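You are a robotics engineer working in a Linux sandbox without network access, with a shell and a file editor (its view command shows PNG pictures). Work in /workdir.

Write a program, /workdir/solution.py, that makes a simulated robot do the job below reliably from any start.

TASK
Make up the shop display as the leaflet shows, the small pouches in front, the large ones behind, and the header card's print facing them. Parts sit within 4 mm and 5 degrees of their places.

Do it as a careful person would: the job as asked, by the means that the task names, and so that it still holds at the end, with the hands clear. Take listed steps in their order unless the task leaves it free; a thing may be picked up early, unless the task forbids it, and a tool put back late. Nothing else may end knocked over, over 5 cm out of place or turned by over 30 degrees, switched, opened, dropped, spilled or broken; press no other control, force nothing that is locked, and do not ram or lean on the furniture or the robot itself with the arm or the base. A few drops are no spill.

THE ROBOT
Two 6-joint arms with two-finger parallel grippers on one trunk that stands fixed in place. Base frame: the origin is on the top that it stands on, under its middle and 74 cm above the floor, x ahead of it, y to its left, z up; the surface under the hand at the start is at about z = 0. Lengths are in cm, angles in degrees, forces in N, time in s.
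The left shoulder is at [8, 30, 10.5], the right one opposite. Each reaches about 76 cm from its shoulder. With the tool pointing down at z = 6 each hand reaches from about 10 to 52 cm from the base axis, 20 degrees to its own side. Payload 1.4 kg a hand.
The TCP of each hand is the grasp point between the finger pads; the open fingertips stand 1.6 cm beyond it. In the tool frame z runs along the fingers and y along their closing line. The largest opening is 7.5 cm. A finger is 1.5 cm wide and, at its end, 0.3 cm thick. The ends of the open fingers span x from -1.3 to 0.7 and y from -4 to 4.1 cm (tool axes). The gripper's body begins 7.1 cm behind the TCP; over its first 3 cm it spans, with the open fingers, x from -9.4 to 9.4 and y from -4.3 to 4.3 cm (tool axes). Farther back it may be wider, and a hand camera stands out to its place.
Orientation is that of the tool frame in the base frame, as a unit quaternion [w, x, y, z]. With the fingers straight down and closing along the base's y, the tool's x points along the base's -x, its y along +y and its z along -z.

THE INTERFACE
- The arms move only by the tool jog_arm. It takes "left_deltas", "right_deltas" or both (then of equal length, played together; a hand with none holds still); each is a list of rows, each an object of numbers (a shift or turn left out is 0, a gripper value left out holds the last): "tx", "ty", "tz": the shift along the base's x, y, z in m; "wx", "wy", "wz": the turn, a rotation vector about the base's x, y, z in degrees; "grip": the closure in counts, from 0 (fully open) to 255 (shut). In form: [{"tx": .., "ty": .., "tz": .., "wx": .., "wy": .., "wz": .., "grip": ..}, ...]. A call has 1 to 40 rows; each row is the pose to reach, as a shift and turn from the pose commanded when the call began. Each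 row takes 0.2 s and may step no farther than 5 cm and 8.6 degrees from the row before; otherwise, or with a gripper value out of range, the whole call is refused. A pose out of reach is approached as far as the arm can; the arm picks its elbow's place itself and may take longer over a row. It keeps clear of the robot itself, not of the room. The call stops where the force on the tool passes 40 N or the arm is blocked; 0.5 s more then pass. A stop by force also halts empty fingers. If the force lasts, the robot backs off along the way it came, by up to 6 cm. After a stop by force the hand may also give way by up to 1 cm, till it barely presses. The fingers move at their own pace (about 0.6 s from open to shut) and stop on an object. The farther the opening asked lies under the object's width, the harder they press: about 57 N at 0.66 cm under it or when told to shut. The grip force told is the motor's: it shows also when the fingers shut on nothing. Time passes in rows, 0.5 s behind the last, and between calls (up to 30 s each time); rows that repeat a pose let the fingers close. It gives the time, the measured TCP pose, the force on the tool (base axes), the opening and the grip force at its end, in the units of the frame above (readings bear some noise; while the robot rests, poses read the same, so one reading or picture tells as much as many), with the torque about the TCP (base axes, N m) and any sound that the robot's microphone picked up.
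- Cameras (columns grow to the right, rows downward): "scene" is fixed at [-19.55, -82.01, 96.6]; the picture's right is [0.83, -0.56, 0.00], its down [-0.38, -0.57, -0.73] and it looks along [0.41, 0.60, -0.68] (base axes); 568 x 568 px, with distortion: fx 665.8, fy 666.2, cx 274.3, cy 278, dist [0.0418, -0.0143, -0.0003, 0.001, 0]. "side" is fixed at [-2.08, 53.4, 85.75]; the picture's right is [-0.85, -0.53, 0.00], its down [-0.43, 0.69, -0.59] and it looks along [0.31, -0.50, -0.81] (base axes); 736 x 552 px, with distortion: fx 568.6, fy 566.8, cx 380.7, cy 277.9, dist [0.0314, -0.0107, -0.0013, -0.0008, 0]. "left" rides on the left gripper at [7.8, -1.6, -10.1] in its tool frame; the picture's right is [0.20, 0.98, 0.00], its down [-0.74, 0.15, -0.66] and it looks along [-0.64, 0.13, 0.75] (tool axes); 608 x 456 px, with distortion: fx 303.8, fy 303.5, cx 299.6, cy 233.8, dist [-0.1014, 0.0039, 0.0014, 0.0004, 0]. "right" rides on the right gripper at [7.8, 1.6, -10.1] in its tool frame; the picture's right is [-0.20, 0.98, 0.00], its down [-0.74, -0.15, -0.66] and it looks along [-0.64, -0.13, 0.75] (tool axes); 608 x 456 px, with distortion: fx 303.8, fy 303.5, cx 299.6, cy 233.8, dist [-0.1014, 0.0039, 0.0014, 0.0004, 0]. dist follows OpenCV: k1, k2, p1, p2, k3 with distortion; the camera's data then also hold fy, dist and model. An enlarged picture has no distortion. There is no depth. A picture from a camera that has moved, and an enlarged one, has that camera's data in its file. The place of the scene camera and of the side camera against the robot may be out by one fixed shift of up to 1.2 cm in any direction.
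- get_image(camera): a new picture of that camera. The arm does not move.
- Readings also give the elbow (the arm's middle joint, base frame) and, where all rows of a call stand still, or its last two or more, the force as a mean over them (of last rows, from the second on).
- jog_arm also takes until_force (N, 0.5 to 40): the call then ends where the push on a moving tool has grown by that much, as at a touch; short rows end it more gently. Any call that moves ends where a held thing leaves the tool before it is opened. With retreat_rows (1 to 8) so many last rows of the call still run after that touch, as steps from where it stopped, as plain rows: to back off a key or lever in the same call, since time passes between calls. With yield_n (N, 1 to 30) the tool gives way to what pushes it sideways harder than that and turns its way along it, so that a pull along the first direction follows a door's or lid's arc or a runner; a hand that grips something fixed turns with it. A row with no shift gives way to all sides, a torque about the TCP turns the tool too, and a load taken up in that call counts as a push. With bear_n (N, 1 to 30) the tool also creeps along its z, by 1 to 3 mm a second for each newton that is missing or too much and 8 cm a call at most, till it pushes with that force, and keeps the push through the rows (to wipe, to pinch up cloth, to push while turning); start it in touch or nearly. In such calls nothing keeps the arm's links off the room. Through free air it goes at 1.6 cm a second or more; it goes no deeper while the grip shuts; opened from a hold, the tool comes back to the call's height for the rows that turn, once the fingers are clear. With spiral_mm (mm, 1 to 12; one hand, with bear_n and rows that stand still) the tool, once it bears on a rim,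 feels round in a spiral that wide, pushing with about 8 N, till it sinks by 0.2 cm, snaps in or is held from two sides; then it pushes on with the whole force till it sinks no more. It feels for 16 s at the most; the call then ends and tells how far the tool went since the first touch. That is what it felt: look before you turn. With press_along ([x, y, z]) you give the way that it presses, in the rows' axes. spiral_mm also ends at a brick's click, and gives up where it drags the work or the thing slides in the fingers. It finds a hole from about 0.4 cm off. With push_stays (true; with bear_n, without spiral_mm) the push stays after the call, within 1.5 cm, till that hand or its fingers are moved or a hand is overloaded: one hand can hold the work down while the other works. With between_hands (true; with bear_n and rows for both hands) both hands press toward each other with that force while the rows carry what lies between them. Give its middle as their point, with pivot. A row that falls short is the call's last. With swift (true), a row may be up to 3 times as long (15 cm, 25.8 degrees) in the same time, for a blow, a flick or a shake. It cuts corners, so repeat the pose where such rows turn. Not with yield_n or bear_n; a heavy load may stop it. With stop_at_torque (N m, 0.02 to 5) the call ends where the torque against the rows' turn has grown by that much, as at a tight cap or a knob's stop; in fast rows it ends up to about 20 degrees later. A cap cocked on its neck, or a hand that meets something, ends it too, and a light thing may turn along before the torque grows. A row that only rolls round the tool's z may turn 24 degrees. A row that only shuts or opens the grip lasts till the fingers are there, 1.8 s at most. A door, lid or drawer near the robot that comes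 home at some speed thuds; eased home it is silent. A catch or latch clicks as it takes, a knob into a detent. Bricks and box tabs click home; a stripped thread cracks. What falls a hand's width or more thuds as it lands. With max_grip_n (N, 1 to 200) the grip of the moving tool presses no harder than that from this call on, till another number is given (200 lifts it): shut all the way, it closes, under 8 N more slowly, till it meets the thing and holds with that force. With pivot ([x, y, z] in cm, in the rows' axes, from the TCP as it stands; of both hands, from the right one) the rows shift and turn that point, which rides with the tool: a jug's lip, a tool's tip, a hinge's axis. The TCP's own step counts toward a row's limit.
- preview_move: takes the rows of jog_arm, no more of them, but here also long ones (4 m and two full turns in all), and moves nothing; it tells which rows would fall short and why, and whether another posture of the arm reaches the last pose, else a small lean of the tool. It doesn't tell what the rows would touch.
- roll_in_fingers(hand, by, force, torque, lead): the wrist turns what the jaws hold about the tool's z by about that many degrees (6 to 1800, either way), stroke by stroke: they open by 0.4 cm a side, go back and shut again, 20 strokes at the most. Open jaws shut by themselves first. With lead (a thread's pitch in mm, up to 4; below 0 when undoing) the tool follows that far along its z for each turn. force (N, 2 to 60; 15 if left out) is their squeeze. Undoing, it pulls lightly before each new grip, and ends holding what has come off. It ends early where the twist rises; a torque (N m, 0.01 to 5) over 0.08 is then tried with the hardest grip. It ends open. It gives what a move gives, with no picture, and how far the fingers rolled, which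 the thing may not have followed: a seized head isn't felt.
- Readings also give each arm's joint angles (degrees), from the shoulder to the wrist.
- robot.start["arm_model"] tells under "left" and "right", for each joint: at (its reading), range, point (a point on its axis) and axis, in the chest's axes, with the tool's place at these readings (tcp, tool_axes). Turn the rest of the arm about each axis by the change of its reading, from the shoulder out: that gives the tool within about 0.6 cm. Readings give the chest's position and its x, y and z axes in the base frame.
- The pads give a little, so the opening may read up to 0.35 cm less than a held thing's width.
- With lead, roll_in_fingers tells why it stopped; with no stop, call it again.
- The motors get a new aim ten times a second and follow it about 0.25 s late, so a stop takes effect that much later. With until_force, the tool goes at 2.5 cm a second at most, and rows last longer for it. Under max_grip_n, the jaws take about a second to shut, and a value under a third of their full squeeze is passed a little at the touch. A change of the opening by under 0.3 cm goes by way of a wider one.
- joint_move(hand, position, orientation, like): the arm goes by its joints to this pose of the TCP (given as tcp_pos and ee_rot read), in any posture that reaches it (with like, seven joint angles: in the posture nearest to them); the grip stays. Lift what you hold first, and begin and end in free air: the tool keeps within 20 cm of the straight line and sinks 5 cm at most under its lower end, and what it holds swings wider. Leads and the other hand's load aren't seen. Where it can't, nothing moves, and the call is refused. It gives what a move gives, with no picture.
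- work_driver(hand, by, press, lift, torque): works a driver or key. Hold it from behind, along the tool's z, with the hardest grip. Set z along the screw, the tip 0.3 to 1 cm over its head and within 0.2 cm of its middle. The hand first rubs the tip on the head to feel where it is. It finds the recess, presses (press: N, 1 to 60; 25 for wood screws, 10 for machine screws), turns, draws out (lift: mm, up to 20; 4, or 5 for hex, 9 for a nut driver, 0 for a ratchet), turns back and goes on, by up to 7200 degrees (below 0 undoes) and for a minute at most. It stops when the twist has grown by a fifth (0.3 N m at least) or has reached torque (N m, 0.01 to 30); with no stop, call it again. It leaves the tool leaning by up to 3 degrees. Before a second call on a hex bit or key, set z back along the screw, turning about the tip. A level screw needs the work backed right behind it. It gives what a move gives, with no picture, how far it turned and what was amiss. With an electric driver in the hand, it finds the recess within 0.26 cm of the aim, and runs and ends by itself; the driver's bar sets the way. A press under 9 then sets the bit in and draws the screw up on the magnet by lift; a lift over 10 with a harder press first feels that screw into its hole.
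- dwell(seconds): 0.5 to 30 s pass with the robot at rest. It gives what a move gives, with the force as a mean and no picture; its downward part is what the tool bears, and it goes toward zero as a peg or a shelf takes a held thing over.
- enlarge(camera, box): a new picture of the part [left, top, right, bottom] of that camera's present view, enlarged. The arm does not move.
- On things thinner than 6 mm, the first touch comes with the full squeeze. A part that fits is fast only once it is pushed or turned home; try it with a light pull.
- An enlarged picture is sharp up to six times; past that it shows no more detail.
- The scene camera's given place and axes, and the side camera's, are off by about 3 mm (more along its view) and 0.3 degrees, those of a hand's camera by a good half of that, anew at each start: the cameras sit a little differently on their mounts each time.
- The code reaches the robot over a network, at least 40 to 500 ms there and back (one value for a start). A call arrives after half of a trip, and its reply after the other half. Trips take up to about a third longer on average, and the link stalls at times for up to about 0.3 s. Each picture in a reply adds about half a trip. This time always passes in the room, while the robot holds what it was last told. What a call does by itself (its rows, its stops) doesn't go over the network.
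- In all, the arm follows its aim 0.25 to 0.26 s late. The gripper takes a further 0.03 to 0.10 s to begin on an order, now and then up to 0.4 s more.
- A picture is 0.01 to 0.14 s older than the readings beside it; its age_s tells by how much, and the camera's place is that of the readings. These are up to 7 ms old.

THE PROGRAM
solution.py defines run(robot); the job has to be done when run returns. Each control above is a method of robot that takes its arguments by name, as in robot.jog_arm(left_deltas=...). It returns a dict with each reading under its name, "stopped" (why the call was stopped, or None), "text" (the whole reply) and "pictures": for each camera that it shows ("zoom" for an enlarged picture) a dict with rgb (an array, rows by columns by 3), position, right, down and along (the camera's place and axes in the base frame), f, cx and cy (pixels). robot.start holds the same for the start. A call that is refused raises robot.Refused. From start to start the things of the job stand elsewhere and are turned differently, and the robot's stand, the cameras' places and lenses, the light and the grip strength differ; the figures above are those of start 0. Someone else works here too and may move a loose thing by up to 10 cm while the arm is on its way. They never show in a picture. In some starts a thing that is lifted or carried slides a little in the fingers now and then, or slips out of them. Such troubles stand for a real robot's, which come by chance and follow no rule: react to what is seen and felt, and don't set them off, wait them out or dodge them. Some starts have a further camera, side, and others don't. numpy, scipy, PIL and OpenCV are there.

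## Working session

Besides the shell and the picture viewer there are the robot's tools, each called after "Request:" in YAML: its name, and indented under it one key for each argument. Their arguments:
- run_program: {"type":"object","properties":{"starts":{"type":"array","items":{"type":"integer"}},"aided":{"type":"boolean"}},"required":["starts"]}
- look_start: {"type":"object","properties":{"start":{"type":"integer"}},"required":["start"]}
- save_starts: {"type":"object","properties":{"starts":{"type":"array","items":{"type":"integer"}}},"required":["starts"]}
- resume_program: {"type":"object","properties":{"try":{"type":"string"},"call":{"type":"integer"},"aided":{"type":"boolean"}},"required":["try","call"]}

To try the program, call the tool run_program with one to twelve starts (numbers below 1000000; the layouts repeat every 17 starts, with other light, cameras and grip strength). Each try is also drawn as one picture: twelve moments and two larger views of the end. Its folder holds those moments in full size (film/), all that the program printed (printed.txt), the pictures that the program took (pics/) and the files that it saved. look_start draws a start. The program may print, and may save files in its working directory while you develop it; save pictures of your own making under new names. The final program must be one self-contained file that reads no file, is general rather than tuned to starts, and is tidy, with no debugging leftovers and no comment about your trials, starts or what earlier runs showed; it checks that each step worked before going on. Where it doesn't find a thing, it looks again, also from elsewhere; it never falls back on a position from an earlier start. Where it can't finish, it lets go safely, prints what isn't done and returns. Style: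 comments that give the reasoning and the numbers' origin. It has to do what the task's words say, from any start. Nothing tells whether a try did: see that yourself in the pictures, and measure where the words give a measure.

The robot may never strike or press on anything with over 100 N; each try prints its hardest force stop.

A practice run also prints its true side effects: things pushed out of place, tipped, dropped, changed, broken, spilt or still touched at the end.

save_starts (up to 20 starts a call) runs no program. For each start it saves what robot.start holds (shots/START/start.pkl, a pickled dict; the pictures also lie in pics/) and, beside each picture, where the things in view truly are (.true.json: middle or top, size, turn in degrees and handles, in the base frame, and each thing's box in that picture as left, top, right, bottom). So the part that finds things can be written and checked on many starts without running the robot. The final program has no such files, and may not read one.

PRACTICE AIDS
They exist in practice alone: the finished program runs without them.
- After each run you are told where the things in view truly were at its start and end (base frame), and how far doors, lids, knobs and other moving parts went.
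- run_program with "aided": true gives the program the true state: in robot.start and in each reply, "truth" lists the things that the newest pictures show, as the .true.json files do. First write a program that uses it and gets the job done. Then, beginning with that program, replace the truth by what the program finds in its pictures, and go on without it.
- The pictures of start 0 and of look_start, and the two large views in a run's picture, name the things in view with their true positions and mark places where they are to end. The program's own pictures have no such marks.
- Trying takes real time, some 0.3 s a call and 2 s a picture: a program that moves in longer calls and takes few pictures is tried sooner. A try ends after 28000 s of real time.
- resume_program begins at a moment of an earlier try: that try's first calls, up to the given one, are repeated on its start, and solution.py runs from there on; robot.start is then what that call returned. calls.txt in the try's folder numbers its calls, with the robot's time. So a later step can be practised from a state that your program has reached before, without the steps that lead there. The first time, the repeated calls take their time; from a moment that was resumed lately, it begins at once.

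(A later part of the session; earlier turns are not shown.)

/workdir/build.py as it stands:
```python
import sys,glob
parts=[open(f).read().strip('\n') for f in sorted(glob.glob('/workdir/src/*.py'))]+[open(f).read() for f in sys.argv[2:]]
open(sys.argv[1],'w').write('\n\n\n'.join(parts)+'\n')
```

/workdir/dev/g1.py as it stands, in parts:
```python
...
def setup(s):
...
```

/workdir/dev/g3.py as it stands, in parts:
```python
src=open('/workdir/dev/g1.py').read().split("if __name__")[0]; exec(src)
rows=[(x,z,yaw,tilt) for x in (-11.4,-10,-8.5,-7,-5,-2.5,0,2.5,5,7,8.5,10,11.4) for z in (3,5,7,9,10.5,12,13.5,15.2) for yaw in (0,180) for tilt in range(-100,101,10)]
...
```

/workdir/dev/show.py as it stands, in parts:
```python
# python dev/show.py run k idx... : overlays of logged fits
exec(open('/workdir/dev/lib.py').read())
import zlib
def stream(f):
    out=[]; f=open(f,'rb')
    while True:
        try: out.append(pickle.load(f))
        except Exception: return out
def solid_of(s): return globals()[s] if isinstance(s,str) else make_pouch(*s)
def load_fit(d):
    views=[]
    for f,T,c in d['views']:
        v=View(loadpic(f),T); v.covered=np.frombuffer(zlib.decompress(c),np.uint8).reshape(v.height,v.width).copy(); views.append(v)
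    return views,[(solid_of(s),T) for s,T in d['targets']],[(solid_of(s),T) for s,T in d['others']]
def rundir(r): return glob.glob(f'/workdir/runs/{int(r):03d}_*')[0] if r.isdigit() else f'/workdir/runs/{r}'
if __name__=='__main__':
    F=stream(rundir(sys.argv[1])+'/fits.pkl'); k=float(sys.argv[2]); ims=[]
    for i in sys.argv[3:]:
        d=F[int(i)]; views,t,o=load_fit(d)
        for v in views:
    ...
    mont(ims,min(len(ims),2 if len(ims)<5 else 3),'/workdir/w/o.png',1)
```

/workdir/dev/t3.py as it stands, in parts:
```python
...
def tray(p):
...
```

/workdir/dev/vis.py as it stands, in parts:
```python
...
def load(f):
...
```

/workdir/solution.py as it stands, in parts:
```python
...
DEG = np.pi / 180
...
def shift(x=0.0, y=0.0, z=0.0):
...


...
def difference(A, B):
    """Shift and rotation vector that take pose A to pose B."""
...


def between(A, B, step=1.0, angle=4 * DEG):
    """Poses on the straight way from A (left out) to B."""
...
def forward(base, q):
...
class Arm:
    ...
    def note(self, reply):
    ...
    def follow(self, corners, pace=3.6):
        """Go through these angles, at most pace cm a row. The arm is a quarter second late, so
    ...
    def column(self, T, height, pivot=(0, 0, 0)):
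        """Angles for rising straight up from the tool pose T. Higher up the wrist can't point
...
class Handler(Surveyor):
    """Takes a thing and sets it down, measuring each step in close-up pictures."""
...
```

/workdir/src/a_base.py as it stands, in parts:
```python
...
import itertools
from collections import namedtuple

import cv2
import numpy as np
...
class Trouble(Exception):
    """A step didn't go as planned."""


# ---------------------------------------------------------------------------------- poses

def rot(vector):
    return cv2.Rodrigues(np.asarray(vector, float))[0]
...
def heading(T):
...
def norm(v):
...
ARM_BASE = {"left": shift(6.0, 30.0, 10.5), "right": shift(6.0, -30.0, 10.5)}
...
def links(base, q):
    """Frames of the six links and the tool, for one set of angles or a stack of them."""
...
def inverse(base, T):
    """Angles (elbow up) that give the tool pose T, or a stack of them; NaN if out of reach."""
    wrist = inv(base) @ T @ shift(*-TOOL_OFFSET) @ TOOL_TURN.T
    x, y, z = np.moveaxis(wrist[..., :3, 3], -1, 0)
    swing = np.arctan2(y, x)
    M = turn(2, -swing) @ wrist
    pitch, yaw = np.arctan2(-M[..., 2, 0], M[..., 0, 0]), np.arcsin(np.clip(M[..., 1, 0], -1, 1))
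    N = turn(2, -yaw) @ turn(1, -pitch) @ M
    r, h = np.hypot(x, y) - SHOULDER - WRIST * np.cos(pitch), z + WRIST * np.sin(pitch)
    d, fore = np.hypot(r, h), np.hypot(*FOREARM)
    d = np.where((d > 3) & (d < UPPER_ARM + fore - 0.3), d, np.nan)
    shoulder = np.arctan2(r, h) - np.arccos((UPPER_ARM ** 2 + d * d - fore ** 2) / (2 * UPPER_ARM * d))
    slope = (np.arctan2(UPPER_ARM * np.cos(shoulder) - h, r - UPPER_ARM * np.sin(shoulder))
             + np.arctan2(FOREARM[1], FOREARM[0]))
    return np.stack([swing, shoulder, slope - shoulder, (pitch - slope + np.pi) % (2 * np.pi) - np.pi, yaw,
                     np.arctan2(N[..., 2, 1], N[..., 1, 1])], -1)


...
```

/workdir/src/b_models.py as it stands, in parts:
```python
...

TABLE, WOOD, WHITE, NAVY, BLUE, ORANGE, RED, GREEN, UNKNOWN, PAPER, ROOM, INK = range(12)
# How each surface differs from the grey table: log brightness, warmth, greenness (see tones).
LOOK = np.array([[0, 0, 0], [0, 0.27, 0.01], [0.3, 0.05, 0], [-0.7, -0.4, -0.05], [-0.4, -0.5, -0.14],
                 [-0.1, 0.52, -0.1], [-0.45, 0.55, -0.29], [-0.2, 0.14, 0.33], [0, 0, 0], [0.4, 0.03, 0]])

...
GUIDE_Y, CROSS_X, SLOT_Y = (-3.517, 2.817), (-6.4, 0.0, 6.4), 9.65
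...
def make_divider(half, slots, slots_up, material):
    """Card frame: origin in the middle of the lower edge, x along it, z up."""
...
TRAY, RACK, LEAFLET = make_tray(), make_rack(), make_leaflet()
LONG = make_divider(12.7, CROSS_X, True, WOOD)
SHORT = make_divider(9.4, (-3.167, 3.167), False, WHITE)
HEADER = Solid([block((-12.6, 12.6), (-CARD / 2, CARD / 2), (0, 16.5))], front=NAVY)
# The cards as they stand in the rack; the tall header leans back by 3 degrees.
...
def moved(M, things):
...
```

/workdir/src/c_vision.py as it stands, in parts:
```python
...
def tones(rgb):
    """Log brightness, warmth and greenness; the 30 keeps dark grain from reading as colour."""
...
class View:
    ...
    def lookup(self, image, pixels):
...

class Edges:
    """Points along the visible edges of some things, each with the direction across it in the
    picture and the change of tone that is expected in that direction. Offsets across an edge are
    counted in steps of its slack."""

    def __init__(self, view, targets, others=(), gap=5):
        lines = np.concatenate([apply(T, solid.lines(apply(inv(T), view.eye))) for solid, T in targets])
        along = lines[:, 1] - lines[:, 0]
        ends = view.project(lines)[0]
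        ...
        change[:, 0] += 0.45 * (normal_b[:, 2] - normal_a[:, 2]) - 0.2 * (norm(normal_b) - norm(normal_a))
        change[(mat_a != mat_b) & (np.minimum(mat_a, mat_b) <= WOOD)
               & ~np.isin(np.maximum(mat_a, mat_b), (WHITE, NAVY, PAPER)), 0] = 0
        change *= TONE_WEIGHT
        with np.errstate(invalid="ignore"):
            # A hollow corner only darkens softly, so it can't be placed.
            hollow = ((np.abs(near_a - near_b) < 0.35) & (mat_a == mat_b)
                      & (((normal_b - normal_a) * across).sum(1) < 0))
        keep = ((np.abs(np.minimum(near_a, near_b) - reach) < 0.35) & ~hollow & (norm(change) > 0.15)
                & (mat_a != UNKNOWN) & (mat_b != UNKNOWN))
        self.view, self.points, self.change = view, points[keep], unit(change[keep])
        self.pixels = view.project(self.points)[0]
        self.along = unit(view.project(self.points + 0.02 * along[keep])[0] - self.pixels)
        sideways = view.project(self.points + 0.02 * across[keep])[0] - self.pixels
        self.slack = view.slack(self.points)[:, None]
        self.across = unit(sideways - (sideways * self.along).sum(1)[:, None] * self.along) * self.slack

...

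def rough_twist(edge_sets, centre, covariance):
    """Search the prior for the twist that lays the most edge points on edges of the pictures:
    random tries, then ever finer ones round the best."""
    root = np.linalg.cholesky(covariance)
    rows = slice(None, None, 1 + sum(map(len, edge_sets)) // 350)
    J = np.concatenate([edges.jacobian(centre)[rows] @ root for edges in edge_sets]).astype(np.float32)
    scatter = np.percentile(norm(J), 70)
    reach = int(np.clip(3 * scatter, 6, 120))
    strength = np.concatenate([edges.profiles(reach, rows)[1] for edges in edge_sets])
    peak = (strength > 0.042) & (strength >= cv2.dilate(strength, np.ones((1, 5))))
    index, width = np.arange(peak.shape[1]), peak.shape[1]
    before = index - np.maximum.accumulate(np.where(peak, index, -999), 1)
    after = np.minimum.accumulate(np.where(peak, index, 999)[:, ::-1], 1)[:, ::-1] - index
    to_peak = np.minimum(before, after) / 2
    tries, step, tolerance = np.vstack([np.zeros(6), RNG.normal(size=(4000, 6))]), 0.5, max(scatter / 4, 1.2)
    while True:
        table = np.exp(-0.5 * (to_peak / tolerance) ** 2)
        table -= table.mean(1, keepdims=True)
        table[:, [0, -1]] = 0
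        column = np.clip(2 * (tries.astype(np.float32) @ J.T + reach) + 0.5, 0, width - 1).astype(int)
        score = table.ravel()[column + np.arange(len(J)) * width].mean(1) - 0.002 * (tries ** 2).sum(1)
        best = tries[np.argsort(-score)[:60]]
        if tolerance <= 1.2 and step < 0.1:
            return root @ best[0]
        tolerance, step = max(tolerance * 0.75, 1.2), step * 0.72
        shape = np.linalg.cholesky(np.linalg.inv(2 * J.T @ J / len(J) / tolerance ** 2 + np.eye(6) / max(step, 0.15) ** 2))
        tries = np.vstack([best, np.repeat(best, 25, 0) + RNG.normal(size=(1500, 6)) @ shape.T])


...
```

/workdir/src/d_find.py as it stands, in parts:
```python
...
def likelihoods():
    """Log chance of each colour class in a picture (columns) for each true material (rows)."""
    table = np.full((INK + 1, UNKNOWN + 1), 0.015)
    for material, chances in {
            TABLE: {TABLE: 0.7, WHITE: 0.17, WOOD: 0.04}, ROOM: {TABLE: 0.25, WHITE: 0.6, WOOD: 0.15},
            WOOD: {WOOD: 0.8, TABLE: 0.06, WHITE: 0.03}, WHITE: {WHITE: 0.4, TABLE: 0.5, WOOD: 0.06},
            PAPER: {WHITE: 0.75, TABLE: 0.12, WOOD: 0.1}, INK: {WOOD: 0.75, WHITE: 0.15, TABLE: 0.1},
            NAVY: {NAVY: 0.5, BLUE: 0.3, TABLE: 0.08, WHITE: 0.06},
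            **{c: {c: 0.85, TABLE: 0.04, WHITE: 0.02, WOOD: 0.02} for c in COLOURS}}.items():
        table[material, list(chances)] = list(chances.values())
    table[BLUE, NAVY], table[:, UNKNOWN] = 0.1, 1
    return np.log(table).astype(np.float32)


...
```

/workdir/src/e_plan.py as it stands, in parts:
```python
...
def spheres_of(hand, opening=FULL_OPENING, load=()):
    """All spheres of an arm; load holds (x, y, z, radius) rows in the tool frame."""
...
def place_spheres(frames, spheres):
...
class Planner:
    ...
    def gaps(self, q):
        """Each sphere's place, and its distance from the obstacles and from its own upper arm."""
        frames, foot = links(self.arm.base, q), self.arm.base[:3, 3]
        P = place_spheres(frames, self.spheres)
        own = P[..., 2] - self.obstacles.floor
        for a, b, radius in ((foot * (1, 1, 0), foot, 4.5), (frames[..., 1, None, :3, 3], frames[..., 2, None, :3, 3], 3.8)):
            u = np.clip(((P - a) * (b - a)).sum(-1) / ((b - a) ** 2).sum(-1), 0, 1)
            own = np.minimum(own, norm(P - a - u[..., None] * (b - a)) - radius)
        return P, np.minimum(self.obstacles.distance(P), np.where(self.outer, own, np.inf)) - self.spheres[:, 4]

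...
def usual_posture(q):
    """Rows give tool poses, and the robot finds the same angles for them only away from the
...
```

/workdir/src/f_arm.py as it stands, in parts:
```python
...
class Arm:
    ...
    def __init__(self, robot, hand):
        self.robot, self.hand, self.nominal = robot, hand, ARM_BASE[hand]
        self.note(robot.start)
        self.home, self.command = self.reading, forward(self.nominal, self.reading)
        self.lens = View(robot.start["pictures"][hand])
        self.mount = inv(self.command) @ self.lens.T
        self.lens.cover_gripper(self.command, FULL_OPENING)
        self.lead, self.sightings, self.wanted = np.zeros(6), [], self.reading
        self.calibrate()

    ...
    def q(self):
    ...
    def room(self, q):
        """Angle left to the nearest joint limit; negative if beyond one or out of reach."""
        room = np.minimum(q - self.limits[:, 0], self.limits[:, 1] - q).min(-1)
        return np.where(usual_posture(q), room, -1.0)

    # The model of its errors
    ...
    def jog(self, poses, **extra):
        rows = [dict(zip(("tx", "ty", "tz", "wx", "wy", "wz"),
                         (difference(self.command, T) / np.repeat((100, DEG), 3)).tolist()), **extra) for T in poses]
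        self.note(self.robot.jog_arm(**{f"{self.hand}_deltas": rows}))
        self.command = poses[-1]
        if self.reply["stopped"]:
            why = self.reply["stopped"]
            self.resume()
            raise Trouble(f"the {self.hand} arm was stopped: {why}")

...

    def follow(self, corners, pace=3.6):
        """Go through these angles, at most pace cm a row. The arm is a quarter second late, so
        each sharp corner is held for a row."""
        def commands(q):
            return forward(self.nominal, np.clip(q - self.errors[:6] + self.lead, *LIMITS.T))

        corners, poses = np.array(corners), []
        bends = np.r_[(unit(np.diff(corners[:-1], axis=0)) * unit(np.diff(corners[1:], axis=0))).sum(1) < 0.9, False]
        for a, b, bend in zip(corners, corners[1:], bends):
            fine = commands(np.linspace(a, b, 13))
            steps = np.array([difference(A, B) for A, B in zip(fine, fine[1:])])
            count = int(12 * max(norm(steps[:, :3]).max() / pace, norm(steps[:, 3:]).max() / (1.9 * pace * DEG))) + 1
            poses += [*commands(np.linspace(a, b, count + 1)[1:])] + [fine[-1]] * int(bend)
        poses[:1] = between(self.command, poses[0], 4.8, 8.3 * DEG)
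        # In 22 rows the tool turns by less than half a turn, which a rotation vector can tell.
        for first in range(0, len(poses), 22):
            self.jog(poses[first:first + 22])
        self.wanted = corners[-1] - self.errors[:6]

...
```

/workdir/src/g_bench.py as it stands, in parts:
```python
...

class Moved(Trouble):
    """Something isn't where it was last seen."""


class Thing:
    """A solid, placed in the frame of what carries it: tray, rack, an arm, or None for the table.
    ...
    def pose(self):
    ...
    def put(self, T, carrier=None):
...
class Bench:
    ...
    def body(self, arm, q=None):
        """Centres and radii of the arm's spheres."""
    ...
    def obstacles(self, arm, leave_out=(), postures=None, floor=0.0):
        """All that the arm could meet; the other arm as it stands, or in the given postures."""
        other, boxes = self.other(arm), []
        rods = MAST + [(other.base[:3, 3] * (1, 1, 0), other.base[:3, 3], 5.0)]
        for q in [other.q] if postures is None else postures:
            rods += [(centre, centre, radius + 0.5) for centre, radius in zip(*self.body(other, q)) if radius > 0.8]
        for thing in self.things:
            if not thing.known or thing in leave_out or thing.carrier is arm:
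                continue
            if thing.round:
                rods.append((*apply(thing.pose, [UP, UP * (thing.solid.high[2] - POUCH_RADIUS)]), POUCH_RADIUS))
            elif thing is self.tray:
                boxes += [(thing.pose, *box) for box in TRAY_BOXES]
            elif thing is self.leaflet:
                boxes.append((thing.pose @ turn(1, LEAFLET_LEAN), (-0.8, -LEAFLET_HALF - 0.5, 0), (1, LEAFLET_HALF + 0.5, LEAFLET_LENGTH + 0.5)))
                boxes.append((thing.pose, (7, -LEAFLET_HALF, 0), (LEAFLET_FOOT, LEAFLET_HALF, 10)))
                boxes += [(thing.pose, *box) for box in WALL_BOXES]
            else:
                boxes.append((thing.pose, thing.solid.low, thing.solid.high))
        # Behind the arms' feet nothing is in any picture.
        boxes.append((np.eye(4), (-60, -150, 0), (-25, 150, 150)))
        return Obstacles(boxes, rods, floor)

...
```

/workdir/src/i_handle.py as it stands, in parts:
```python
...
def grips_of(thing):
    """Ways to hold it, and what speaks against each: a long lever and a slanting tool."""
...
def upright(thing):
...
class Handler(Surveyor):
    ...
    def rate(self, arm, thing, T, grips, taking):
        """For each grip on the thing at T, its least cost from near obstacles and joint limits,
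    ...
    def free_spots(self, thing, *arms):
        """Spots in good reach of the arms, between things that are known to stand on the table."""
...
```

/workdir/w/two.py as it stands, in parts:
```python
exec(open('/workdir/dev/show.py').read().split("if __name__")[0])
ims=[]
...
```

View /workdir/w/o.png

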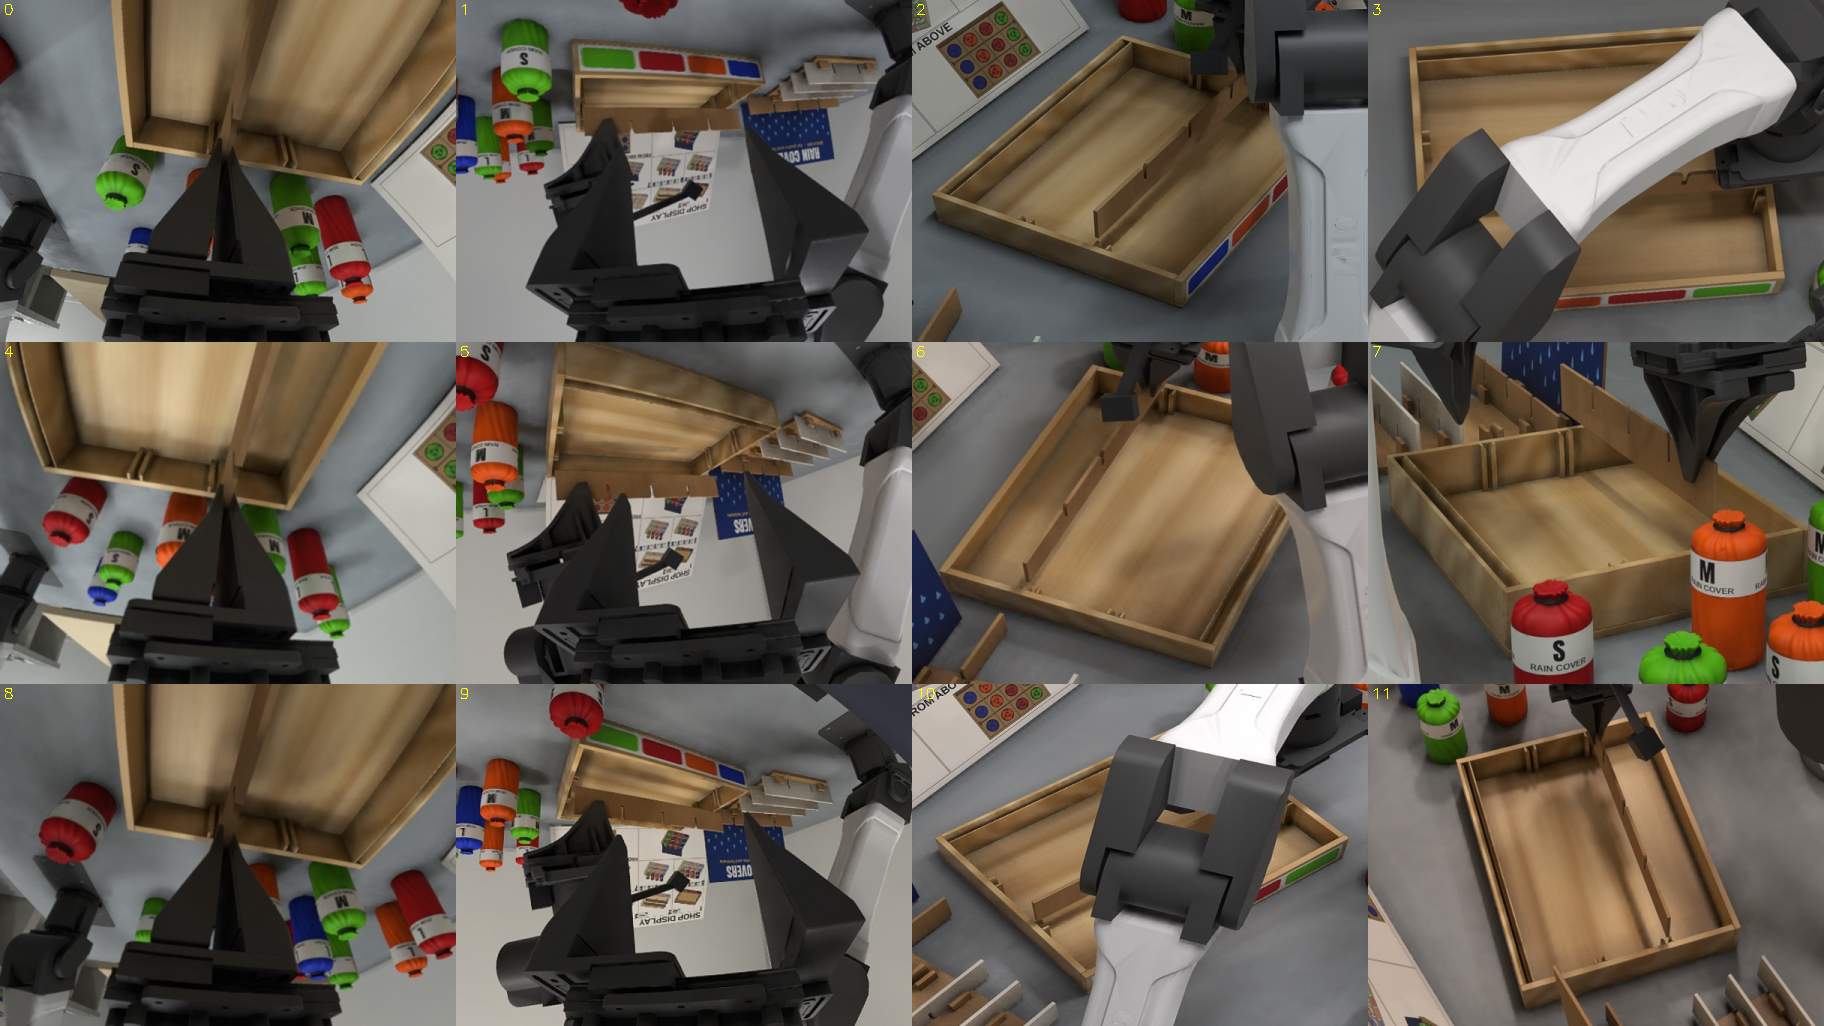

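```bash
cd /workdir; python - <<'EOF'
s=open('src/b_models.py').read()
s=s.replace("TABLE, WOOD, WHITE, NAVY, BLUE, ORANGE, RED, GREEN, UNKNOWN, PAPER, ROOM, INK = range(12)","TABLE, WOOD, WHITE, NAVY, BLUE, ORANGE, RED, GREEN, UNKNOWN, PAPER, KRAFT, ROOM, INK = range(13)")
s=s.replace("[0, 0, 0], [0.4, 0.03, 0]])","[0, 0, 0], [0.4, 0.03, 0],\n                 [-0.15, 0.28, -0.02]])")
s=s.replace("make_divider(12.7, CROSS_X, True, WOOD)","make_divider(12.7, CROSS_X, True, KRAFT)").replace("(0, 16.5))], front=NAVY)","(0, 16.5), KRAFT)], front=NAVY)")
open('src/b_models.py','w').write(s)
s=open('src/d_find.py').read()
s=s.replace("    table[BLUE, NAVY], table[:, UNKNOWN] = 0.1, 1","    table[KRAFT], table[BLUE, NAVY], table[:, UNKNOWN] = table[WOOD], 0.1, 1")
open('src/d_find.py','w').write(s)
EOF
cat > dev/q2.py <<'EOF'
exec(open('/workdir/dev/show.py').read().split("if __name__")[0])
from collections import defaultdict
src=open('src/c_vision.py').read(); src=src[src.index('class Edges'):src.index('def rough_twist')].replace("& (norm(change) > 0.15)","& ((norm(change) > 0.15)|(mat_a!=mat_b))").replace("self.view, self.points, self.change =","self.info=np.c_[mat_a,normal_a[:,2]>.7,mat_b,normal_b[:,2]>.7][keep]; self.view, self.points, self.change =")
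exec(src); D=defaultdict(list); N='TABLE WOOD WHITE NAVY BLUE ORANGE RED GREEN UNKNOWN PAPER KRAFT'.split()
for run in sys.argv[1:]:
    for i,d in enumerate(stream(rundir(run)+'/fits.pkl')):
        if d['who'][0] not in('measure','sight') or d['targets'][0][0] not in('LONG','HEADER','SHORT') or d['share']<0.7: continue
        views,t,o=load_fit(d)
        for v in views:
            e=Edges(v,moved(d['M'],t),o)
            if len(e)<4: continue
            a,b=(tones(v.lookup(v.smooth,e.pixels+s*1.3*e.across)) for s in(-1,1))
            for k,c in zip(e.info,b-a):
                k=(N[k[0]]+'^'*k[1],N[k[2]]+'^'*k[3])
                if k[0]>k[1]: k=k[::-1]; c=-c
                D[k].append(c)
for k in sorted(D):
    A=np.array(D[k])
    if len(A)>60: print(k,len(A),'med',np.median(A,0),'q',np.percentile(A[:,0],[15,85]),np.percentile(A[:,1],[15,85]),np.percentile(A[:,2],[15,85]))
EOF
python dev/q2.py 017_start1 017_start6 017_start8 017_start4 017_start2
```

```text
('KRAFT', 'KRAFT') 234 med [-0.033  0.008 -0.001] q [-0.262  0.197] [-0.019  0.043] [-0.006  0.003]
('KRAFT', 'KRAFT^') 2089 med [ 0.292 -0.046  0.003] q [-0.011  0.598] [-0.097 -0.011] [-0.001  0.008]
('KRAFT', 'NAVY') 72 med [-0.693 -0.267 -0.06 ] q [-1.345 -0.305] [-0.34 -0.18] [-0.069 -0.029]
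('KRAFT', 'PAPER') 231 med [ 0.408 -0.099  0.001] q [-0.098  0.75 ] [-0.151 -0.002] [-0.01   0.005]
('KRAFT', 'TABLE') 376 med [ 0.203 -0.135  0.002] q [-0.045  0.652] [-0.164 -0.102] [-0.001  0.009]
('KRAFT', 'WHITE') 678 med [ 0.5   -0.124  0.006] q [0.219 0.756] [-0.162 -0.087] [0.001 0.01 ]
('KRAFT', 'WHITE^') 400 med [ 0.881 -0.168  0.005] q [0.383 1.129] [-0.198 -0.09 ] [0.001 0.01 ]
('KRAFT', 'WOOD') 905 med [-0.115  0.012  0.006] q [-0.375  0.081] [-0.015  0.042] [0.002 0.01 ]
('KRAFT', 'WOOD^') 1956 med [ 0.302 -0.045  0.009] q [-0.098  0.544] [-0.077 -0.013] [0.004 0.014]
('KRAFT^', 'NAVY') 80 med [-0.619 -0.276 -0.052] q [-1.041 -0.215] [-0.363 -0.19 ] [-0.074 -0.027]
('KRAFT^', 'PAPER') 237 med [ 0.482 -0.122  0.002] q [-0.042  0.683] [-0.161 -0.052] [-0.002  0.006]
('KRAFT^', 'TABLE') 294 med [-0.001 -0.145  0.001] q [-0.276  0.32 ] [-0.165 -0.105] [-0.004  0.005]
('KRAFT^', 'WHITE') 158 med [ 0.408 -0.091  0.003] q [-0.022  0.66 ] [-0.125 -0.055] [-0.002  0.008]
('KRAFT^', 'WOOD') 414 med [-0.29   0.042  0.005] q [-0.576  0.183] [-0.016  0.082] [0.001 0.009]
('KRAFT^', 'WOOD^') 780 med [-0.043 -0.01   0.006] q [-0.355  0.253] [-0.053  0.028] [0.002 0.01 ]
('PAPER', 'WHITE') 94 med [-0.12   0.022  0.001] q [-0.327  0.406] [-0.027  0.035] [-0.001  0.005]
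('PAPER', 'WHITE^') 109 med [-0.162  0.025  0.002] q [-0.345  0.396] [0.01  0.036] [0.    0.006]
('TABLE', 'WHITE') 323 med [0.141 0.052 0.002] q [-0.015  0.265] [0.033 0.066] [-0.     0.004]
('TABLE', 'WHITE^') 445 med [0.28  0.039 0.002] q [0.042 0.43 ] [0.024 0.051] [-0.001  0.004]
('WHITE', 'WHITE') 100 med [ 0.409 -0.052 -0.001] q [-0.274  0.672] [-0.102  0.084] [-0.004  0.003]
('WHITE', 'WHITE^') 3651 med [ 0.262 -0.03  -0.001] q [-0.064  0.557] [-0.061  0.001] [-0.003  0.002]
('WHITE', 'WOOD') 1065 med [-0.483  0.121  0.001] q [-0.858 -0.137] [0.068 0.164] [-0.003  0.005]
('WHITE', 'WOOD^') 2996 med [-0.125  0.075  0.001] q [-0.419  0.204] [0.033 0.108] [-0.004  0.005]
('WHITE^', 'WOOD') 516 med [-0.487  0.129  0.   ] q [-0.9   -0.167] [0.063 0.178] [-0.005  0.004]
('WHITE^', 'WOOD^') 1709 med [-0.603  0.117  0.001] q [-0.963 -0.31 ] [0.085 0.148] [-0.004  0.005]
```

```bash
cd /workdir; cp w/src_bak2/b_models.py w/src_bak2/d_find.py src/; cat > exp/sf.py <<'EOF'
np.set_printoptions(precision=2, suppress=True, linewidth=200)
def run(robot):
    B = Handler(robot); arm = B.arms[1]
    def show(tag, r):
        arm.note(r); print(tag, r['t'], r['right_tcp_pos'], r['right_joint angles'], 'miss', difference(arm.command, forward(arm.nominal, arm.reading)) * np.repeat((1, 1 / DEG), 3), r['right_opening'], r['stopped'], [l for l in r['text'].split('\n') if not l.startswith(('left_', 'right_', 'chest', 't:', 'right joints'))])
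    def jog(poses, **extra):
        rows = [dict(zip(("tx", "ty", "tz", "wx", "wy", "wz"), (difference(arm.command, T) / np.repeat((100, DEG), 3)).tolist()), **extra) for T in poses]
        r = robot.jog_arm(right_deltas=rows); arm.command = poses[-1]; return r
    def sync():
        r = arm.reply; arm.command = forward(arm.nominal, arm.reading)
        show('jm', robot.joint_move(hand='right', position=list(r['right_tcp_pos']), orientation=list(r['right_ee_rot']), like=list(r['right_joint angles'])))
    arm.follow(arm.column(arm.pose, 16), 2.0); show('up', arm.reply)
    show('shut', jog([arm.command] * 3, grip=255))
    sync()
    T = arm.command
    show('far', jog(between(T, shift(x=40) @ T, 3.0)))
    arm.command = forward(arm.nominal, arm.reading)
    show('hold', jog([arm.command] * 3))
    show('back', jog(between(arm.command, T, 3.0)))
    sync()
    show('far2', jog(between(arm.command, shift(z=30) @ T, 3.0)))
    sync()
    show('back', jog(between(arm.command, T, 3.0)))
    show('mid', jog(between(arm.command, shift(z=9) @ T, 3.0) + between(shift(z=9) @ T, T, 3.0)))
EOF
python build.py solution.py exp/sf.py
```

```text
(no output)
```

Request:
run_program:
  starts: [0]
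  aided: true

```text
start 0: the program ran to its end; ended at 17 s after 12 calls; force stops 0; side effects: none; picture: runs/019_start0/film.png
truly, at the start (base frame, cm): display tray middle [33.4, 1.2, 2.2], turned -5.0 degrees; short divider middle [18.9, 31.1, 2.7], turned -90.0 degrees; short divider middle [22.5, 31.1, 2.7], turned -90.0 degrees; short divider middle [26.1, 31.1, 2.7], turned -90.0 degrees; long divider middle [29.7, 31.1, 2.7], turned -90.0 degrees; long divider middle [33.3, 31.2, 2.7], turned -90.0 degrees; header card middle [37.3, 31.2, 9.1], turned -90.0 degrees; small blue pouch middle [20.6, -36.2, 3.6], turned -84.0 degrees; small orange pouch middle [31.2, -25.9, 3.6], turned -100.0 degrees; small red pouch middle [14.1, -15.2, 3.6], turned -110.0 degrees; small green pouch middle [21.1, -17.5, 3.6], turned -93.0 degrees; medium blue pouch middle [31.4, -36.8, 4.5], turned -81.0 degrees; medium orange pouch middle [32.8, -18.9, 4.5], turned -77.0 degrees; medium red pouch middle [43.9, -36.1, 4.5], turned -74.0 degrees; medium green pouch middle [40.7, -18.0, 4.5], turned -87.0 degrees; large blue pouch middle [38.6, -25.5, 5.5], turned -89.0 degrees
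truly, at the end (base frame, cm): display tray middle [33.4, 1.2, 2.2], turned -5.0 degrees; short divider middle [18.9, 31.1, 2.7], turned -90.0 degrees; short divider middle [22.5, 31.1, 2.7], turned -90.0 degrees; short divider middle [26.1, 31.1, 2.7], turned -90.0 degrees; long divider middle [29.7, 31.1, 2.7], turned -90.0 degrees; long divider middle [33.3, 31.2, 2.7], turned -90.0 degrees; header card middle [37.3, 31.2, 9.1], turned -90.0 degrees; small blue pouch middle [20.6, -36.2, 3.6], turned -84.0 degrees; small orange pouch middle [31.2, -25.9, 3.6], turned -100.0 degrees; small red pouch middle [14.1, -15.2, 3.6], turned -110.0 degrees; small green pouch middle [21.1, -17.5, 3.6], turned -93.0 degrees; medium blue pouch middle [31.4, -36.8, 4.5], turned -81.0 degrees; medium orange pouch middle [32.8, -18.9, 4.5], turned -77.0 degrees; medium red pouch middle [43.9, -36.1, 4.5], turned -74.0 degrees; medium green pouch middle [40.7, -18.0, 4.5], turned -87.0 degrees; large blue pouch middle [38.6, -25.8, 5.4], turned -88.0 degrees
up 7.1 [39.97, -29.64, 27.9] [0.3, 8.7, 0.0, 59.7, 83.6, 89.5, 0.4] miss [ 0.01  0.02 -0.18  0.    0.18  0.14] 7.5 None []
shut 8.9 [39.89, -29.65, 28.0] [0.3, 8.7, 0.0, 59.4, 83.9, 89.4, 0.3] miss [-0.07  0.01 -0.08  0.    0.18  0.14] 0.01 None []
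jm 9.7 [39.89, -29.65, 27.99] [0.3, 8.7, 0.0, 59.4, 83.9, 89.4, 0.3] miss [-0.    0.   -0.01 -0.    0.    0.  ] 0.01 None []
far 10.7 [45.73, -29.67, 28.18] [0.2, 21.9, 0.0, 42.2, 85.2, 89.4, 0.3] miss [-34.16  -0.02   0.18   0.14  -2.58  -0.1 ] 0.01 None ['right hand out of reach, approached as far as the arm can: row 2 (row 2: joint 4 at its end (1 is at the shoulder); short by 0.9 cm and 0.0 degrees)']
hold 11.9 [45.79, -29.64, 28.36] [0.3, 21.9, 0.0, 41.9, 85.2, 89.5, 0.4] miss [ 0.06  0.03  0.18 -0.11 -0.36 -0.03] 0.01 None []
back 12.8 [38.86, -29.69, 27.66] [0.2, 8.6, 0.0, 59.6, 86.3, 89.5, 0.3] miss [-1.03 -0.04 -0.34 -0.01  2.47  0.01] 0.01 None []
jm 13.6 [38.82, -29.68, 27.56] [0.3, 8.6, 0.0, 59.8, 86.3, 89.5, 0.3] miss [-0.04  0.01 -0.1  -0.09  0.36 -0.14] 0.01 None []
far2 14.4 [39.14, -29.73, 28.54] [0.2, 9.1, 0.0, 57.1, 86.8, 89.5, 0.3] miss [ -0.75  -0.08 -29.46  -0.09   1.06  -0.13] 0.01 None ['right hand out of reach, approached as far as the arm can: row 1 (row 1: joint 4 at its end (1 is at the shoulder); short by 2.1 cm and 0.0 degrees)']
jm 15.2 [39.19, -29.72, 28.56] [0.2, 9.1, 0.0, 57.1, 86.7, 89.5, 0.3] miss [ 0.05  0.01  0.02  0.   -0.11 -0.  ] 0.01 None []
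back 16.0 [39.77, -29.69, 28.04] [0.3, 9.0, 0.0, 58.8, 84.6, 89.5, 0.4] miss [-0.12 -0.04  0.04  0.03  0.36 -0.11] 0.01 None []
mid 16.8 [40.07, -29.73, 29.4] [0.2, 10.5, 0.0, 53.8, 86.7, 89.5, 0.4] miss [ 0.18 -0.08  1.4  -0.05 -1.05 -0.26] 0.01 None ['right hand out of reach, approached as far as the arm can: row 1 (row 1: joint 4 at its end (1 is at the shoulder); short by 1.0 cm and 0.0 degrees)']
```

```bash
cd /workdir
python - <<'EOF'
def sub(f,a,b):
    s=open(f).read(); assert s.count(a)==1,(f,a,s.count(a)); open(f,'w').write(s.replace(a,b))
sub('src/a_base.py','UPPER_ARM + fore - 0.3','UPPER_ARM + fore - 0.01')
sub('src/a_base.py','''    """A step didn't go as planned."""
''','''    """A step didn't go as planned."""


class Surprise(Trouble):
    """Something isn't where it was thought to be, so the table has to be looked over again."""
''')
sub('src/e_plan.py','''        """Each sphere's place, and its distance from the obstacles and from its own upper arm."""
        frames, foot = links(self.arm.base, q), self.arm.base[:3, 3]
        P = place_spheres(frames, self.spheres)
        own = P[..., 2] - self.obstacles.floor
        for a, b, radius in ((foot * (1, 1, 0), foot, 4.5), (frames[..., 1, None, :3, 3], frames[..., 2, None, :3, 3], 3.8)):
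            u = np.clip(((P - a) * (b - a)).sum(-1) / ((b - a) ** 2).sum(-1), 0, 1)
            own = np.minimum(own, norm(P - a - u[..., None] * (b - a)) - radius)
''','''        """Each sphere's place, and its distance from the obstacles and from its own arm. The robot
        goes by its readings in keeping off itself, and wants 1.3 cm round its foot of radius 4.5."""
        P = place_spheres(links(self.arm.base, q), self.spheres)
        frames, foot = links(self.arm.nominal, q - self.arm.errors[:6]), self.arm.nominal[:3, 3]
        read, own = place_spheres(frames, self.spheres), P[..., 2] - self.obstacles.floor
        for a, b, radius in ((foot * (1, 1, 0), foot, 5.8), (frames[..., 1, None, :3, 3], frames[..., 2, None, :3, 3], 3.8)):
            u = np.clip(((read - a) * (b - a)).sum(-1) / ((b - a) ** 2).sum(-1), 0, 1)
            own = np.minimum(own, norm(read - a - u[..., None] * (b - a)) - radius - self.arm.shyness)
''')
sub('src/f_arm.py','''        self.lead, self.sightings, self.wanted = np.zeros(6), [], self.reading
''','''        self.lead, self.sightings, self.wanted, self.shyness = np.zeros(6), [], self.reading, 0.0
''')
sub('src/f_arm.py','''        """Angle left to the nearest joint limit; negative if beyond one or out of reach."""
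        room = np.minimum(q - self.limits[:, 0], self.limits[:, 1] - q).min(-1)
        return np.where(usual_posture(q), room, -1.0)
''','''        """Angle left to the nearest joint limit; negative if beyond one or out of reach. The
        elbow's last degrees add little reach, so they count for less."""
        room = np.minimum(q - self.limits[:, 0], self.limits[:, 1] - q).min(-1)
        return np.where(usual_posture(q), np.minimum(room, 0.3 * (q[..., 2] + 62 * DEG)), -1.0)
''')
s=open('src/f_arm.py').read()
a,b=s.index('        if self.reply["stopped"]:'),s.index('    def follow(')
s=s[:a]+'''        stopped, short = self.reply["stopped"], "out of reach" in self.reply["text"]
        if stopped or short:
            self.shyness += 0.5 * ("would meet" in self.reply["text"])
            self.resume()
            raise Surprise(f"the {self.hand} arm {stopped}") if stopped else Trouble(f"the {self.hand} arm fell short")

    def resume(self):
        """When a call ends early, the commanded pose isn't known; a move to where the tool is sets it."""
        self.command, self.lead, self.wanted = forward(self.nominal, self.reading), np.zeros(6), self.reading
        position, orientation, like = (list(self.reply[f"{self.hand}_{key}"]) for key in ("tcp_pos", "ee_rot", "joint angles"))
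        with suppress(self.robot.Refused):
            self.note(self.robot.joint_move(hand=self.hand, position=position, orientation=orientation, like=like))

'''+s[b:]
open('src/f_arm.py','w').write(s)
sub('src/a_base.py','from collections import namedtuple\n','from collections import namedtuple\nfrom contextlib import suppress\n')
sub('src/g_bench.py','''class Moved(Trouble):
    """Something isn't where it was last seen."""


''','')
sub('src/g_bench.py','''            rods += [(centre, centre, radius + 0.5) for centre, radius in zip(*self.body(other, q)) if radius > 0.8]''',
'''            # The robot keeps its arms 2.5 cm apart of itself.
            rods += [(centre, centre, radius + 2.5 + arm.shyness) for centre, radius in zip(*self.body(other, q)) if radius > 0.8]''')
s=open('src/i_handle.py').read().replace('Moved','Surprise'); open('src/i_handle.py','w').write(s)
EOF
python dev/p2.py | grep -A2 "^mode" | head -12; (python dev/g1.py 0 1 2 3 4 5 6 7 8 > w/g1a.txt & python dev/g1.py 9 10 11 12 13 14 15 16 > w/g1b.txt; wait); cat w/g1a.txt w/g1b.txt
```

```text
mode 0
 fail clear pct [-1.399 -0.619  0.575  0.731  0.881  0.994  1.164] 88
 ok min pct [-1.426 -0.531  0.534  0.958  1.121  1.608]
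mode 1
 fail clear pct [-1.094 -0.611  0.35   0.696  0.854  0.892  1.655] 93
 ok min pct [-1.121 -0.451  0.461  0.872  1.139  2.242]
mode 2
 fail clear pct [-2.302 -1.562 -0.933 -0.773 -0.329 -0.225  0.143] 43
 ok min pct [-2.104 -1.137 -0.376  0.028  0.288  5.99 ]
mode 3
 fail clear pct [-4.433 -3.249 -2.558 -2.086 -0.363  0.093  0.515] 42
 ok min pct [-4.699 -3.429 -2.443 -1.812 -1.547  1.088]
0 L8:1.9 L0:3.3 L0:3.0 L8:3.0 L16:3.3 R0:1.5 R0:2.3 R0:1.5 R8:2.2 R8:0.1 R8:0.2 R16:0.5 R24:1.1 R16:0.5 R40:2.6 R24:1.4 R32:2.2 L20:0.8(0,12) 24s
1 L8:1.4 L0:3.3 L0:3.0 L0:3.0 L0:3.0 R16:2.7 R8:2.9> L0:1.3 L0:1.6 R0:3.2> L8:1.7 R10:0.2 L10:0.5 R32:1.9 L32:1.7 R8:0.2 R16:0.5 R24:1.6 R40:2.9 L20:0.6(-2,14) 25s
weak large green pouch 1.3178051710128784 [ 50.4 -10.9   0. ]
2 L8:1.4 L0:3.3 L0:3.0 L0:3.0 L0:3.0 L10:2.3 R0:2.9> L0:1.3 L0:1.3 R0:1.8 R0:1.6> L0:0.0 L10:0.4 R24:1.0 R16:0.4 R0:1.7> L8:0.1 R40:2.8 R32:2.1 R24:1.3 L0:2.8(0,12) 26s
3 L8:1.3 L0:3.3 L0:3.0 L0:3.0 L0:3.0 R8:2.9> L0:1.3 R8:2.9> L0:1.3 L0:1.3 L0:1.5 R40:2.6 L10:0.2 R24:1.0 R16:0.6 R32:1.7 R40:3.4 R16:0.8 R16:0.5 L20:0.3(0,12) 26s
4 L8:1.4 L0:3.3 L0:3.0 L0:3.0 L0:3.0 L8:1.6 L8:2.3 L8:1.7 L8:1.9 L32:1.8 L0:0.1 R10:1.8> L8:0.2 L8:0.4 L32:1.7 R40:2.9 L40:4.2 L24:1.7 L20:0.2(0,12) 23s
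5 L8:1.4 L0:3.3 L0:3.0 L0:3.0 L8:3.0 R0:2.9> L0:1.3 R16:2.9 R0:1.4 R0:1.5 R40:2.6 R24:1.4 R16:0.6 R8:0.4 R8:1.7> L8:0.1 R32:2.4 R24:1.5 R16:0.9 L20:2.1(0,12) 24s
6 L8:1.4 L0:3.3 L0:3.0 L0:3.0 L8:3.0 R10:2.0 R0:1.3 L0:1.3 R0:1.7 R24:1.4 R16:0.5 R10:0.2 R0:0.1 R32:2.0 R32:1.7 R24:1.1 R16:0.4 L20:1.6(0,12) 17s
7 L24:2.2 L24:4.8 L24:3.9 L24:4.2 L32:4.9 L0:1.5 L0:1.6 L0:1.5 L0:1.5 L0:0.1 L0:0.1 L8:0.3 L8:0.6 L8:0.1 L40:2.6 L16:0.8 L24:1.1 XXXX 16s
8 L16:1.6 L0:3.4 L0:3.0 L8:3.0 L16:3.2 R10:2.2 R0:1.3 R0:1.5 R0:1.4 R24:1.2 R16:0.5 R8:0.2 R0:0.1 R32:2.0 R32:2.0 R24:0.9 R16:0.6 L30:1.8(-2,14) 22s
9 L16:1.6 L0:3.4 L0:3.4 L0:3.0 L8:3.0 R0:1.8 R0:1.3 R8:1.8 R8:2.0 R8:0.1 R16:0.4 R16:0.5 R24:1.0 R16:0.8 R24:1.5 R24:1.7 R32:2.3 L20:0.6(0,12) 24s
10 L16:1.5 L0:3.4 L0:3.0 L0:3.0 L0:3.0 L10:2.0 R8:3.0> L0:1.4 L0:1.4 L0:1.4 R32:1.7 L10:1.0 R16:0.5 R8:0.2 R24:1.2 R24:1.0 R8:0.3 R8:0.2 L20:1.4(0,12) 24s
11 L16:1.5 L0:3.3 L0:3.0 L0:3.0 L8:3.1 R10:2.0 R8:1.8 R0:1.4 R0:1.4 R24:1.0 R16:0.4 R8:0.2 R8:0.2 R32:1.8 R24:1.1 R16:0.7 R16:0.4 L20:1.4(0,12) 23s
12 L16:1.6 L0:3.4 L0:3.1 L0:3.0 L0:3.0 R24:3.8 R16:3.7 R16:2.8 R0:3.4> L0:1.4 R16:0.5 R16:0.5 R16:0.4 R10:0.3 R8:0.3 R32:1.8 R16:0.5 R32:2.5 L20:1.4(0,12) 25s
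13 L8:1.4 L0:3.3 L0:3.0 L0:3.0 L0:3.0 L0:1.6 L0:1.7 L0:1.3 L0:1.4 L40:2.6 L8:0.1 L40:2.9 L8:0.1 L32:1.8 XXXX L32:1.7 L40:2.7 L0:3.9(-7,12) 18s
14 L0:1.1 L0:3.3 L0:3.0 L0:3.0 L0:3.0 L0:1.4 L0:1.6 L0:1.4 L0:1.4 R32:1.7 L0:0.0 L40:2.9 L8:0.2 L24:1.5 R32:3.9> L8:0.1 L32:1.7 L40:2.6 XXXX 18s
15 L8:1.4 L0:3.3 L0:3.0 L0:3.0 L0:3.0 L0:1.5 L0:2.3 L0:1.3 L0:1.3 L40:2.6 L0:0.1 R40:2.9 L8:0.2 L24:1.4 L8:0.1 L40:4.3 R40:2.8 L0:2.4(0,12) 20s
16 L8:1.4 L0:3.3 L0:3.0 L0:3.0 L0:3.0 R8:3.0> L0:1.3 R0:3.0> L0:1.3 L0:1.3 L0:1.4 R40:3.1 L10:0.2 R24:1.2 R16:0.7 R40:2.6 R32:2.3 R24:1.3 R40:2.8 L20:1.2(0,12) 18s
```

```bash
cd /workdir; cat > dev/p3.py <<'EOF'
exec(open('/workdir/dev/lib.py').read())
res=pickle.load(open('w/prevres.pkl','rb'))
rows=[]
for hand,m,qs,k,why,c,g,P in res:
    if m>1: continue
    sp=spheres_of(hand); fr=links(ARM_BASE[hand],qs); P=place_spheres(fr,sp); o=sp[:,0]>=3; foot=ARM_BASE[hand][:3,3]
    def d(a,b):
        u=np.clip(((P-a)*(b-a)).sum(-1)/((b-a)**2).sum(-1),0,1); return (norm(P-a-u[...,None]*(b-a))-sp[:,4])[:,o].min(-1)
    A,B=fr[...,1,None,:3,3],fr[...,2,None,:3,3]
    D=np.stack([d(foot*(1,1,0),foot),d(A,A+(B-A)*.25),d(A+(B-A)*.25,B)],1)
    for i in range(len(qs) if k is None else k+1): rows.append((*D[i],i==k))
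R=np.array(rows); F=R[R[:,3]>0]; O=R[R[:,3]==0]
for r in itertools.product((4.5,5.0,5.5,5.8),(4.5,5.0,5.3),(3.8,4.4,5.0)):
    cf=(F[:,:3]-r).min(1); co=(O[:,:3]-r).min(1); print(r,'missed',(cf>0).sum(),np.sort(cf)[-2:],'needless',(co<0).sum())
EOF
python dev/p3.py; cat > w/d13.py <<'EOF'
exec(open('/workdir/dev/g1.py').read().split("if __name__")[0])
H=setup(13); order=H.cards[3:5]+H.cards[:3]+H.pouches
for th in order[:14]: th.put(H.tray.pose@th.goal,H.tray)
th=order[14]; print(th.name,th.pose[:3,3],(H.tray.pose@th.goal)[:3,3],heading(H.tray.pose)/DEG,[p.pose[:2,3] for p in order[15:]])
g,c=grips_of(th)
for arm in H.arms: print(H.rate(arm,th,upright(th),g,True)[0],H.rate(arm,th,H.tray.pose@th.goal,g,False)[0])
print(H.free_spots(th,*H.arms)[:,:2,3],H.free_spots(th,*H.arms[::-1])[:,:2,3])
EOF
python w/d13.py
```

```text
(4.5, 4.5, 3.8) missed 94 [1.278 2.757] needless 406
(4.5, 4.5, 4.4) missed 94 [0.991 2.757] needless 549
(4.5, 4.5, 5.0) missed 92 [0.973 2.274] needless 772
(4.5, 5.0, 3.8) missed 4 [0.778 2.257] needless 723
(4.5, 5.0, 4.4) missed 4 [0.778 2.257] needless 802
(4.5, 5.0, 5.0) missed 4 [0.473 2.257] needless 931
(4.5, 5.3, 3.8) missed 3 [0.478 1.957] needless 957
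(4.5, 5.3, 4.4) missed 3 [0.478 1.957] needless 1006
(4.5, 5.3, 5.0) missed 3 [0.391 1.957] needless 1094
(5.0, 4.5, 3.8) missed 94 [1.278 2.757] needless 406
(5.0, 4.5, 4.4) missed 94 [0.991 2.757] needless 549
(5.0, 4.5, 5.0) missed 92 [0.973 2.274] needless 772
(5.0, 5.0, 3.8) missed 4 [0.778 2.257] needless 723
(5.0, 5.0, 4.4) missed 4 [0.778 2.257] needless 802
(5.0, 5.0, 5.0) missed 4 [0.473 2.257] needless 931
(5.0, 5.3, 3.8) missed 3 [0.478 1.957] needless 957
(5.0, 5.3, 4.4) missed 3 [0.478 1.957] needless 1006
(5.0, 5.3, 5.0) missed 3 [0.391 1.957] needless 1094
(5.5, 4.5, 3.8) missed 93 [1.278 2.757] needless 412
(5.5, 4.5, 4.4) missed 93 [0.991 2.757] needless 555
(5.5, 4.5, 5.0) missed 91 [0.973 2.274] needless 778
(5.5, 5.0, 3.8) missed 4 [0.778 2.257] needless 723
(5.5, 5.0, 4.4) missed 4 [0.778 2.257] needless 802
(5.5, 5.0, 5.0) missed 4 [0.473 2.257] needless 931
(5.5, 5.3, 3.8) missed 3 [0.478 1.957] needless 957
(5.5, 5.3, 4.4) missed 3 [0.478 1.957] needless 1006
(5.5, 5.3, 5.0) missed 3 [0.391 1.957] needless 1094
(5.8, 4.5, 3.8) missed 93 [1.278 2.757] needless 418
(5.8, 4.5, 4.4) missed 93 [0.991 2.757] needless 561
(5.8, 4.5, 5.0) missed 91 [0.973 2.274] needless 784
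(5.8, 5.0, 3.8) missed 4 [0.778 2.257] needless 723
(5.8, 5.0, 4.4) missed 4 [0.778 2.257] needless 802
(5.8, 5.0, 5.0) missed 4 [0.473 2.257] needless 931
(5.8, 5.3, 3.8) missed 3 [0.478 1.957] needless 957
(5.8, 5.3, 4.4) missed 3 [0.478 1.957] needless 1006
(5.8, 5.3, 5.0) missed 3 [0.391 1.957] needless 1094
large orange pouch [59.1 -4.6  0. ] [44.143 24.004  0.6  ] -89.0 [array([46.5, -0.4]), array([46.8, -7.3])]
[inf inf inf inf inf inf inf] [0.495 1.185 0.368 0.    0.    0.    0.001]
[inf inf inf inf inf inf inf] [inf inf inf inf inf inf inf]
[[14.  0.]
 [10.  0.]
 [18.  0.]
 [22.  0.]
 [14. -4.]
 [14.  4.]
 [10. -4.]
 [10.  4.]] [[14.  0.]
 [10.  0.]
 [18.  0.]
 [22.  0.]
 [14. -4.]
 [14.  4.]
 [10. -4.]
 [10.  4.]]
```

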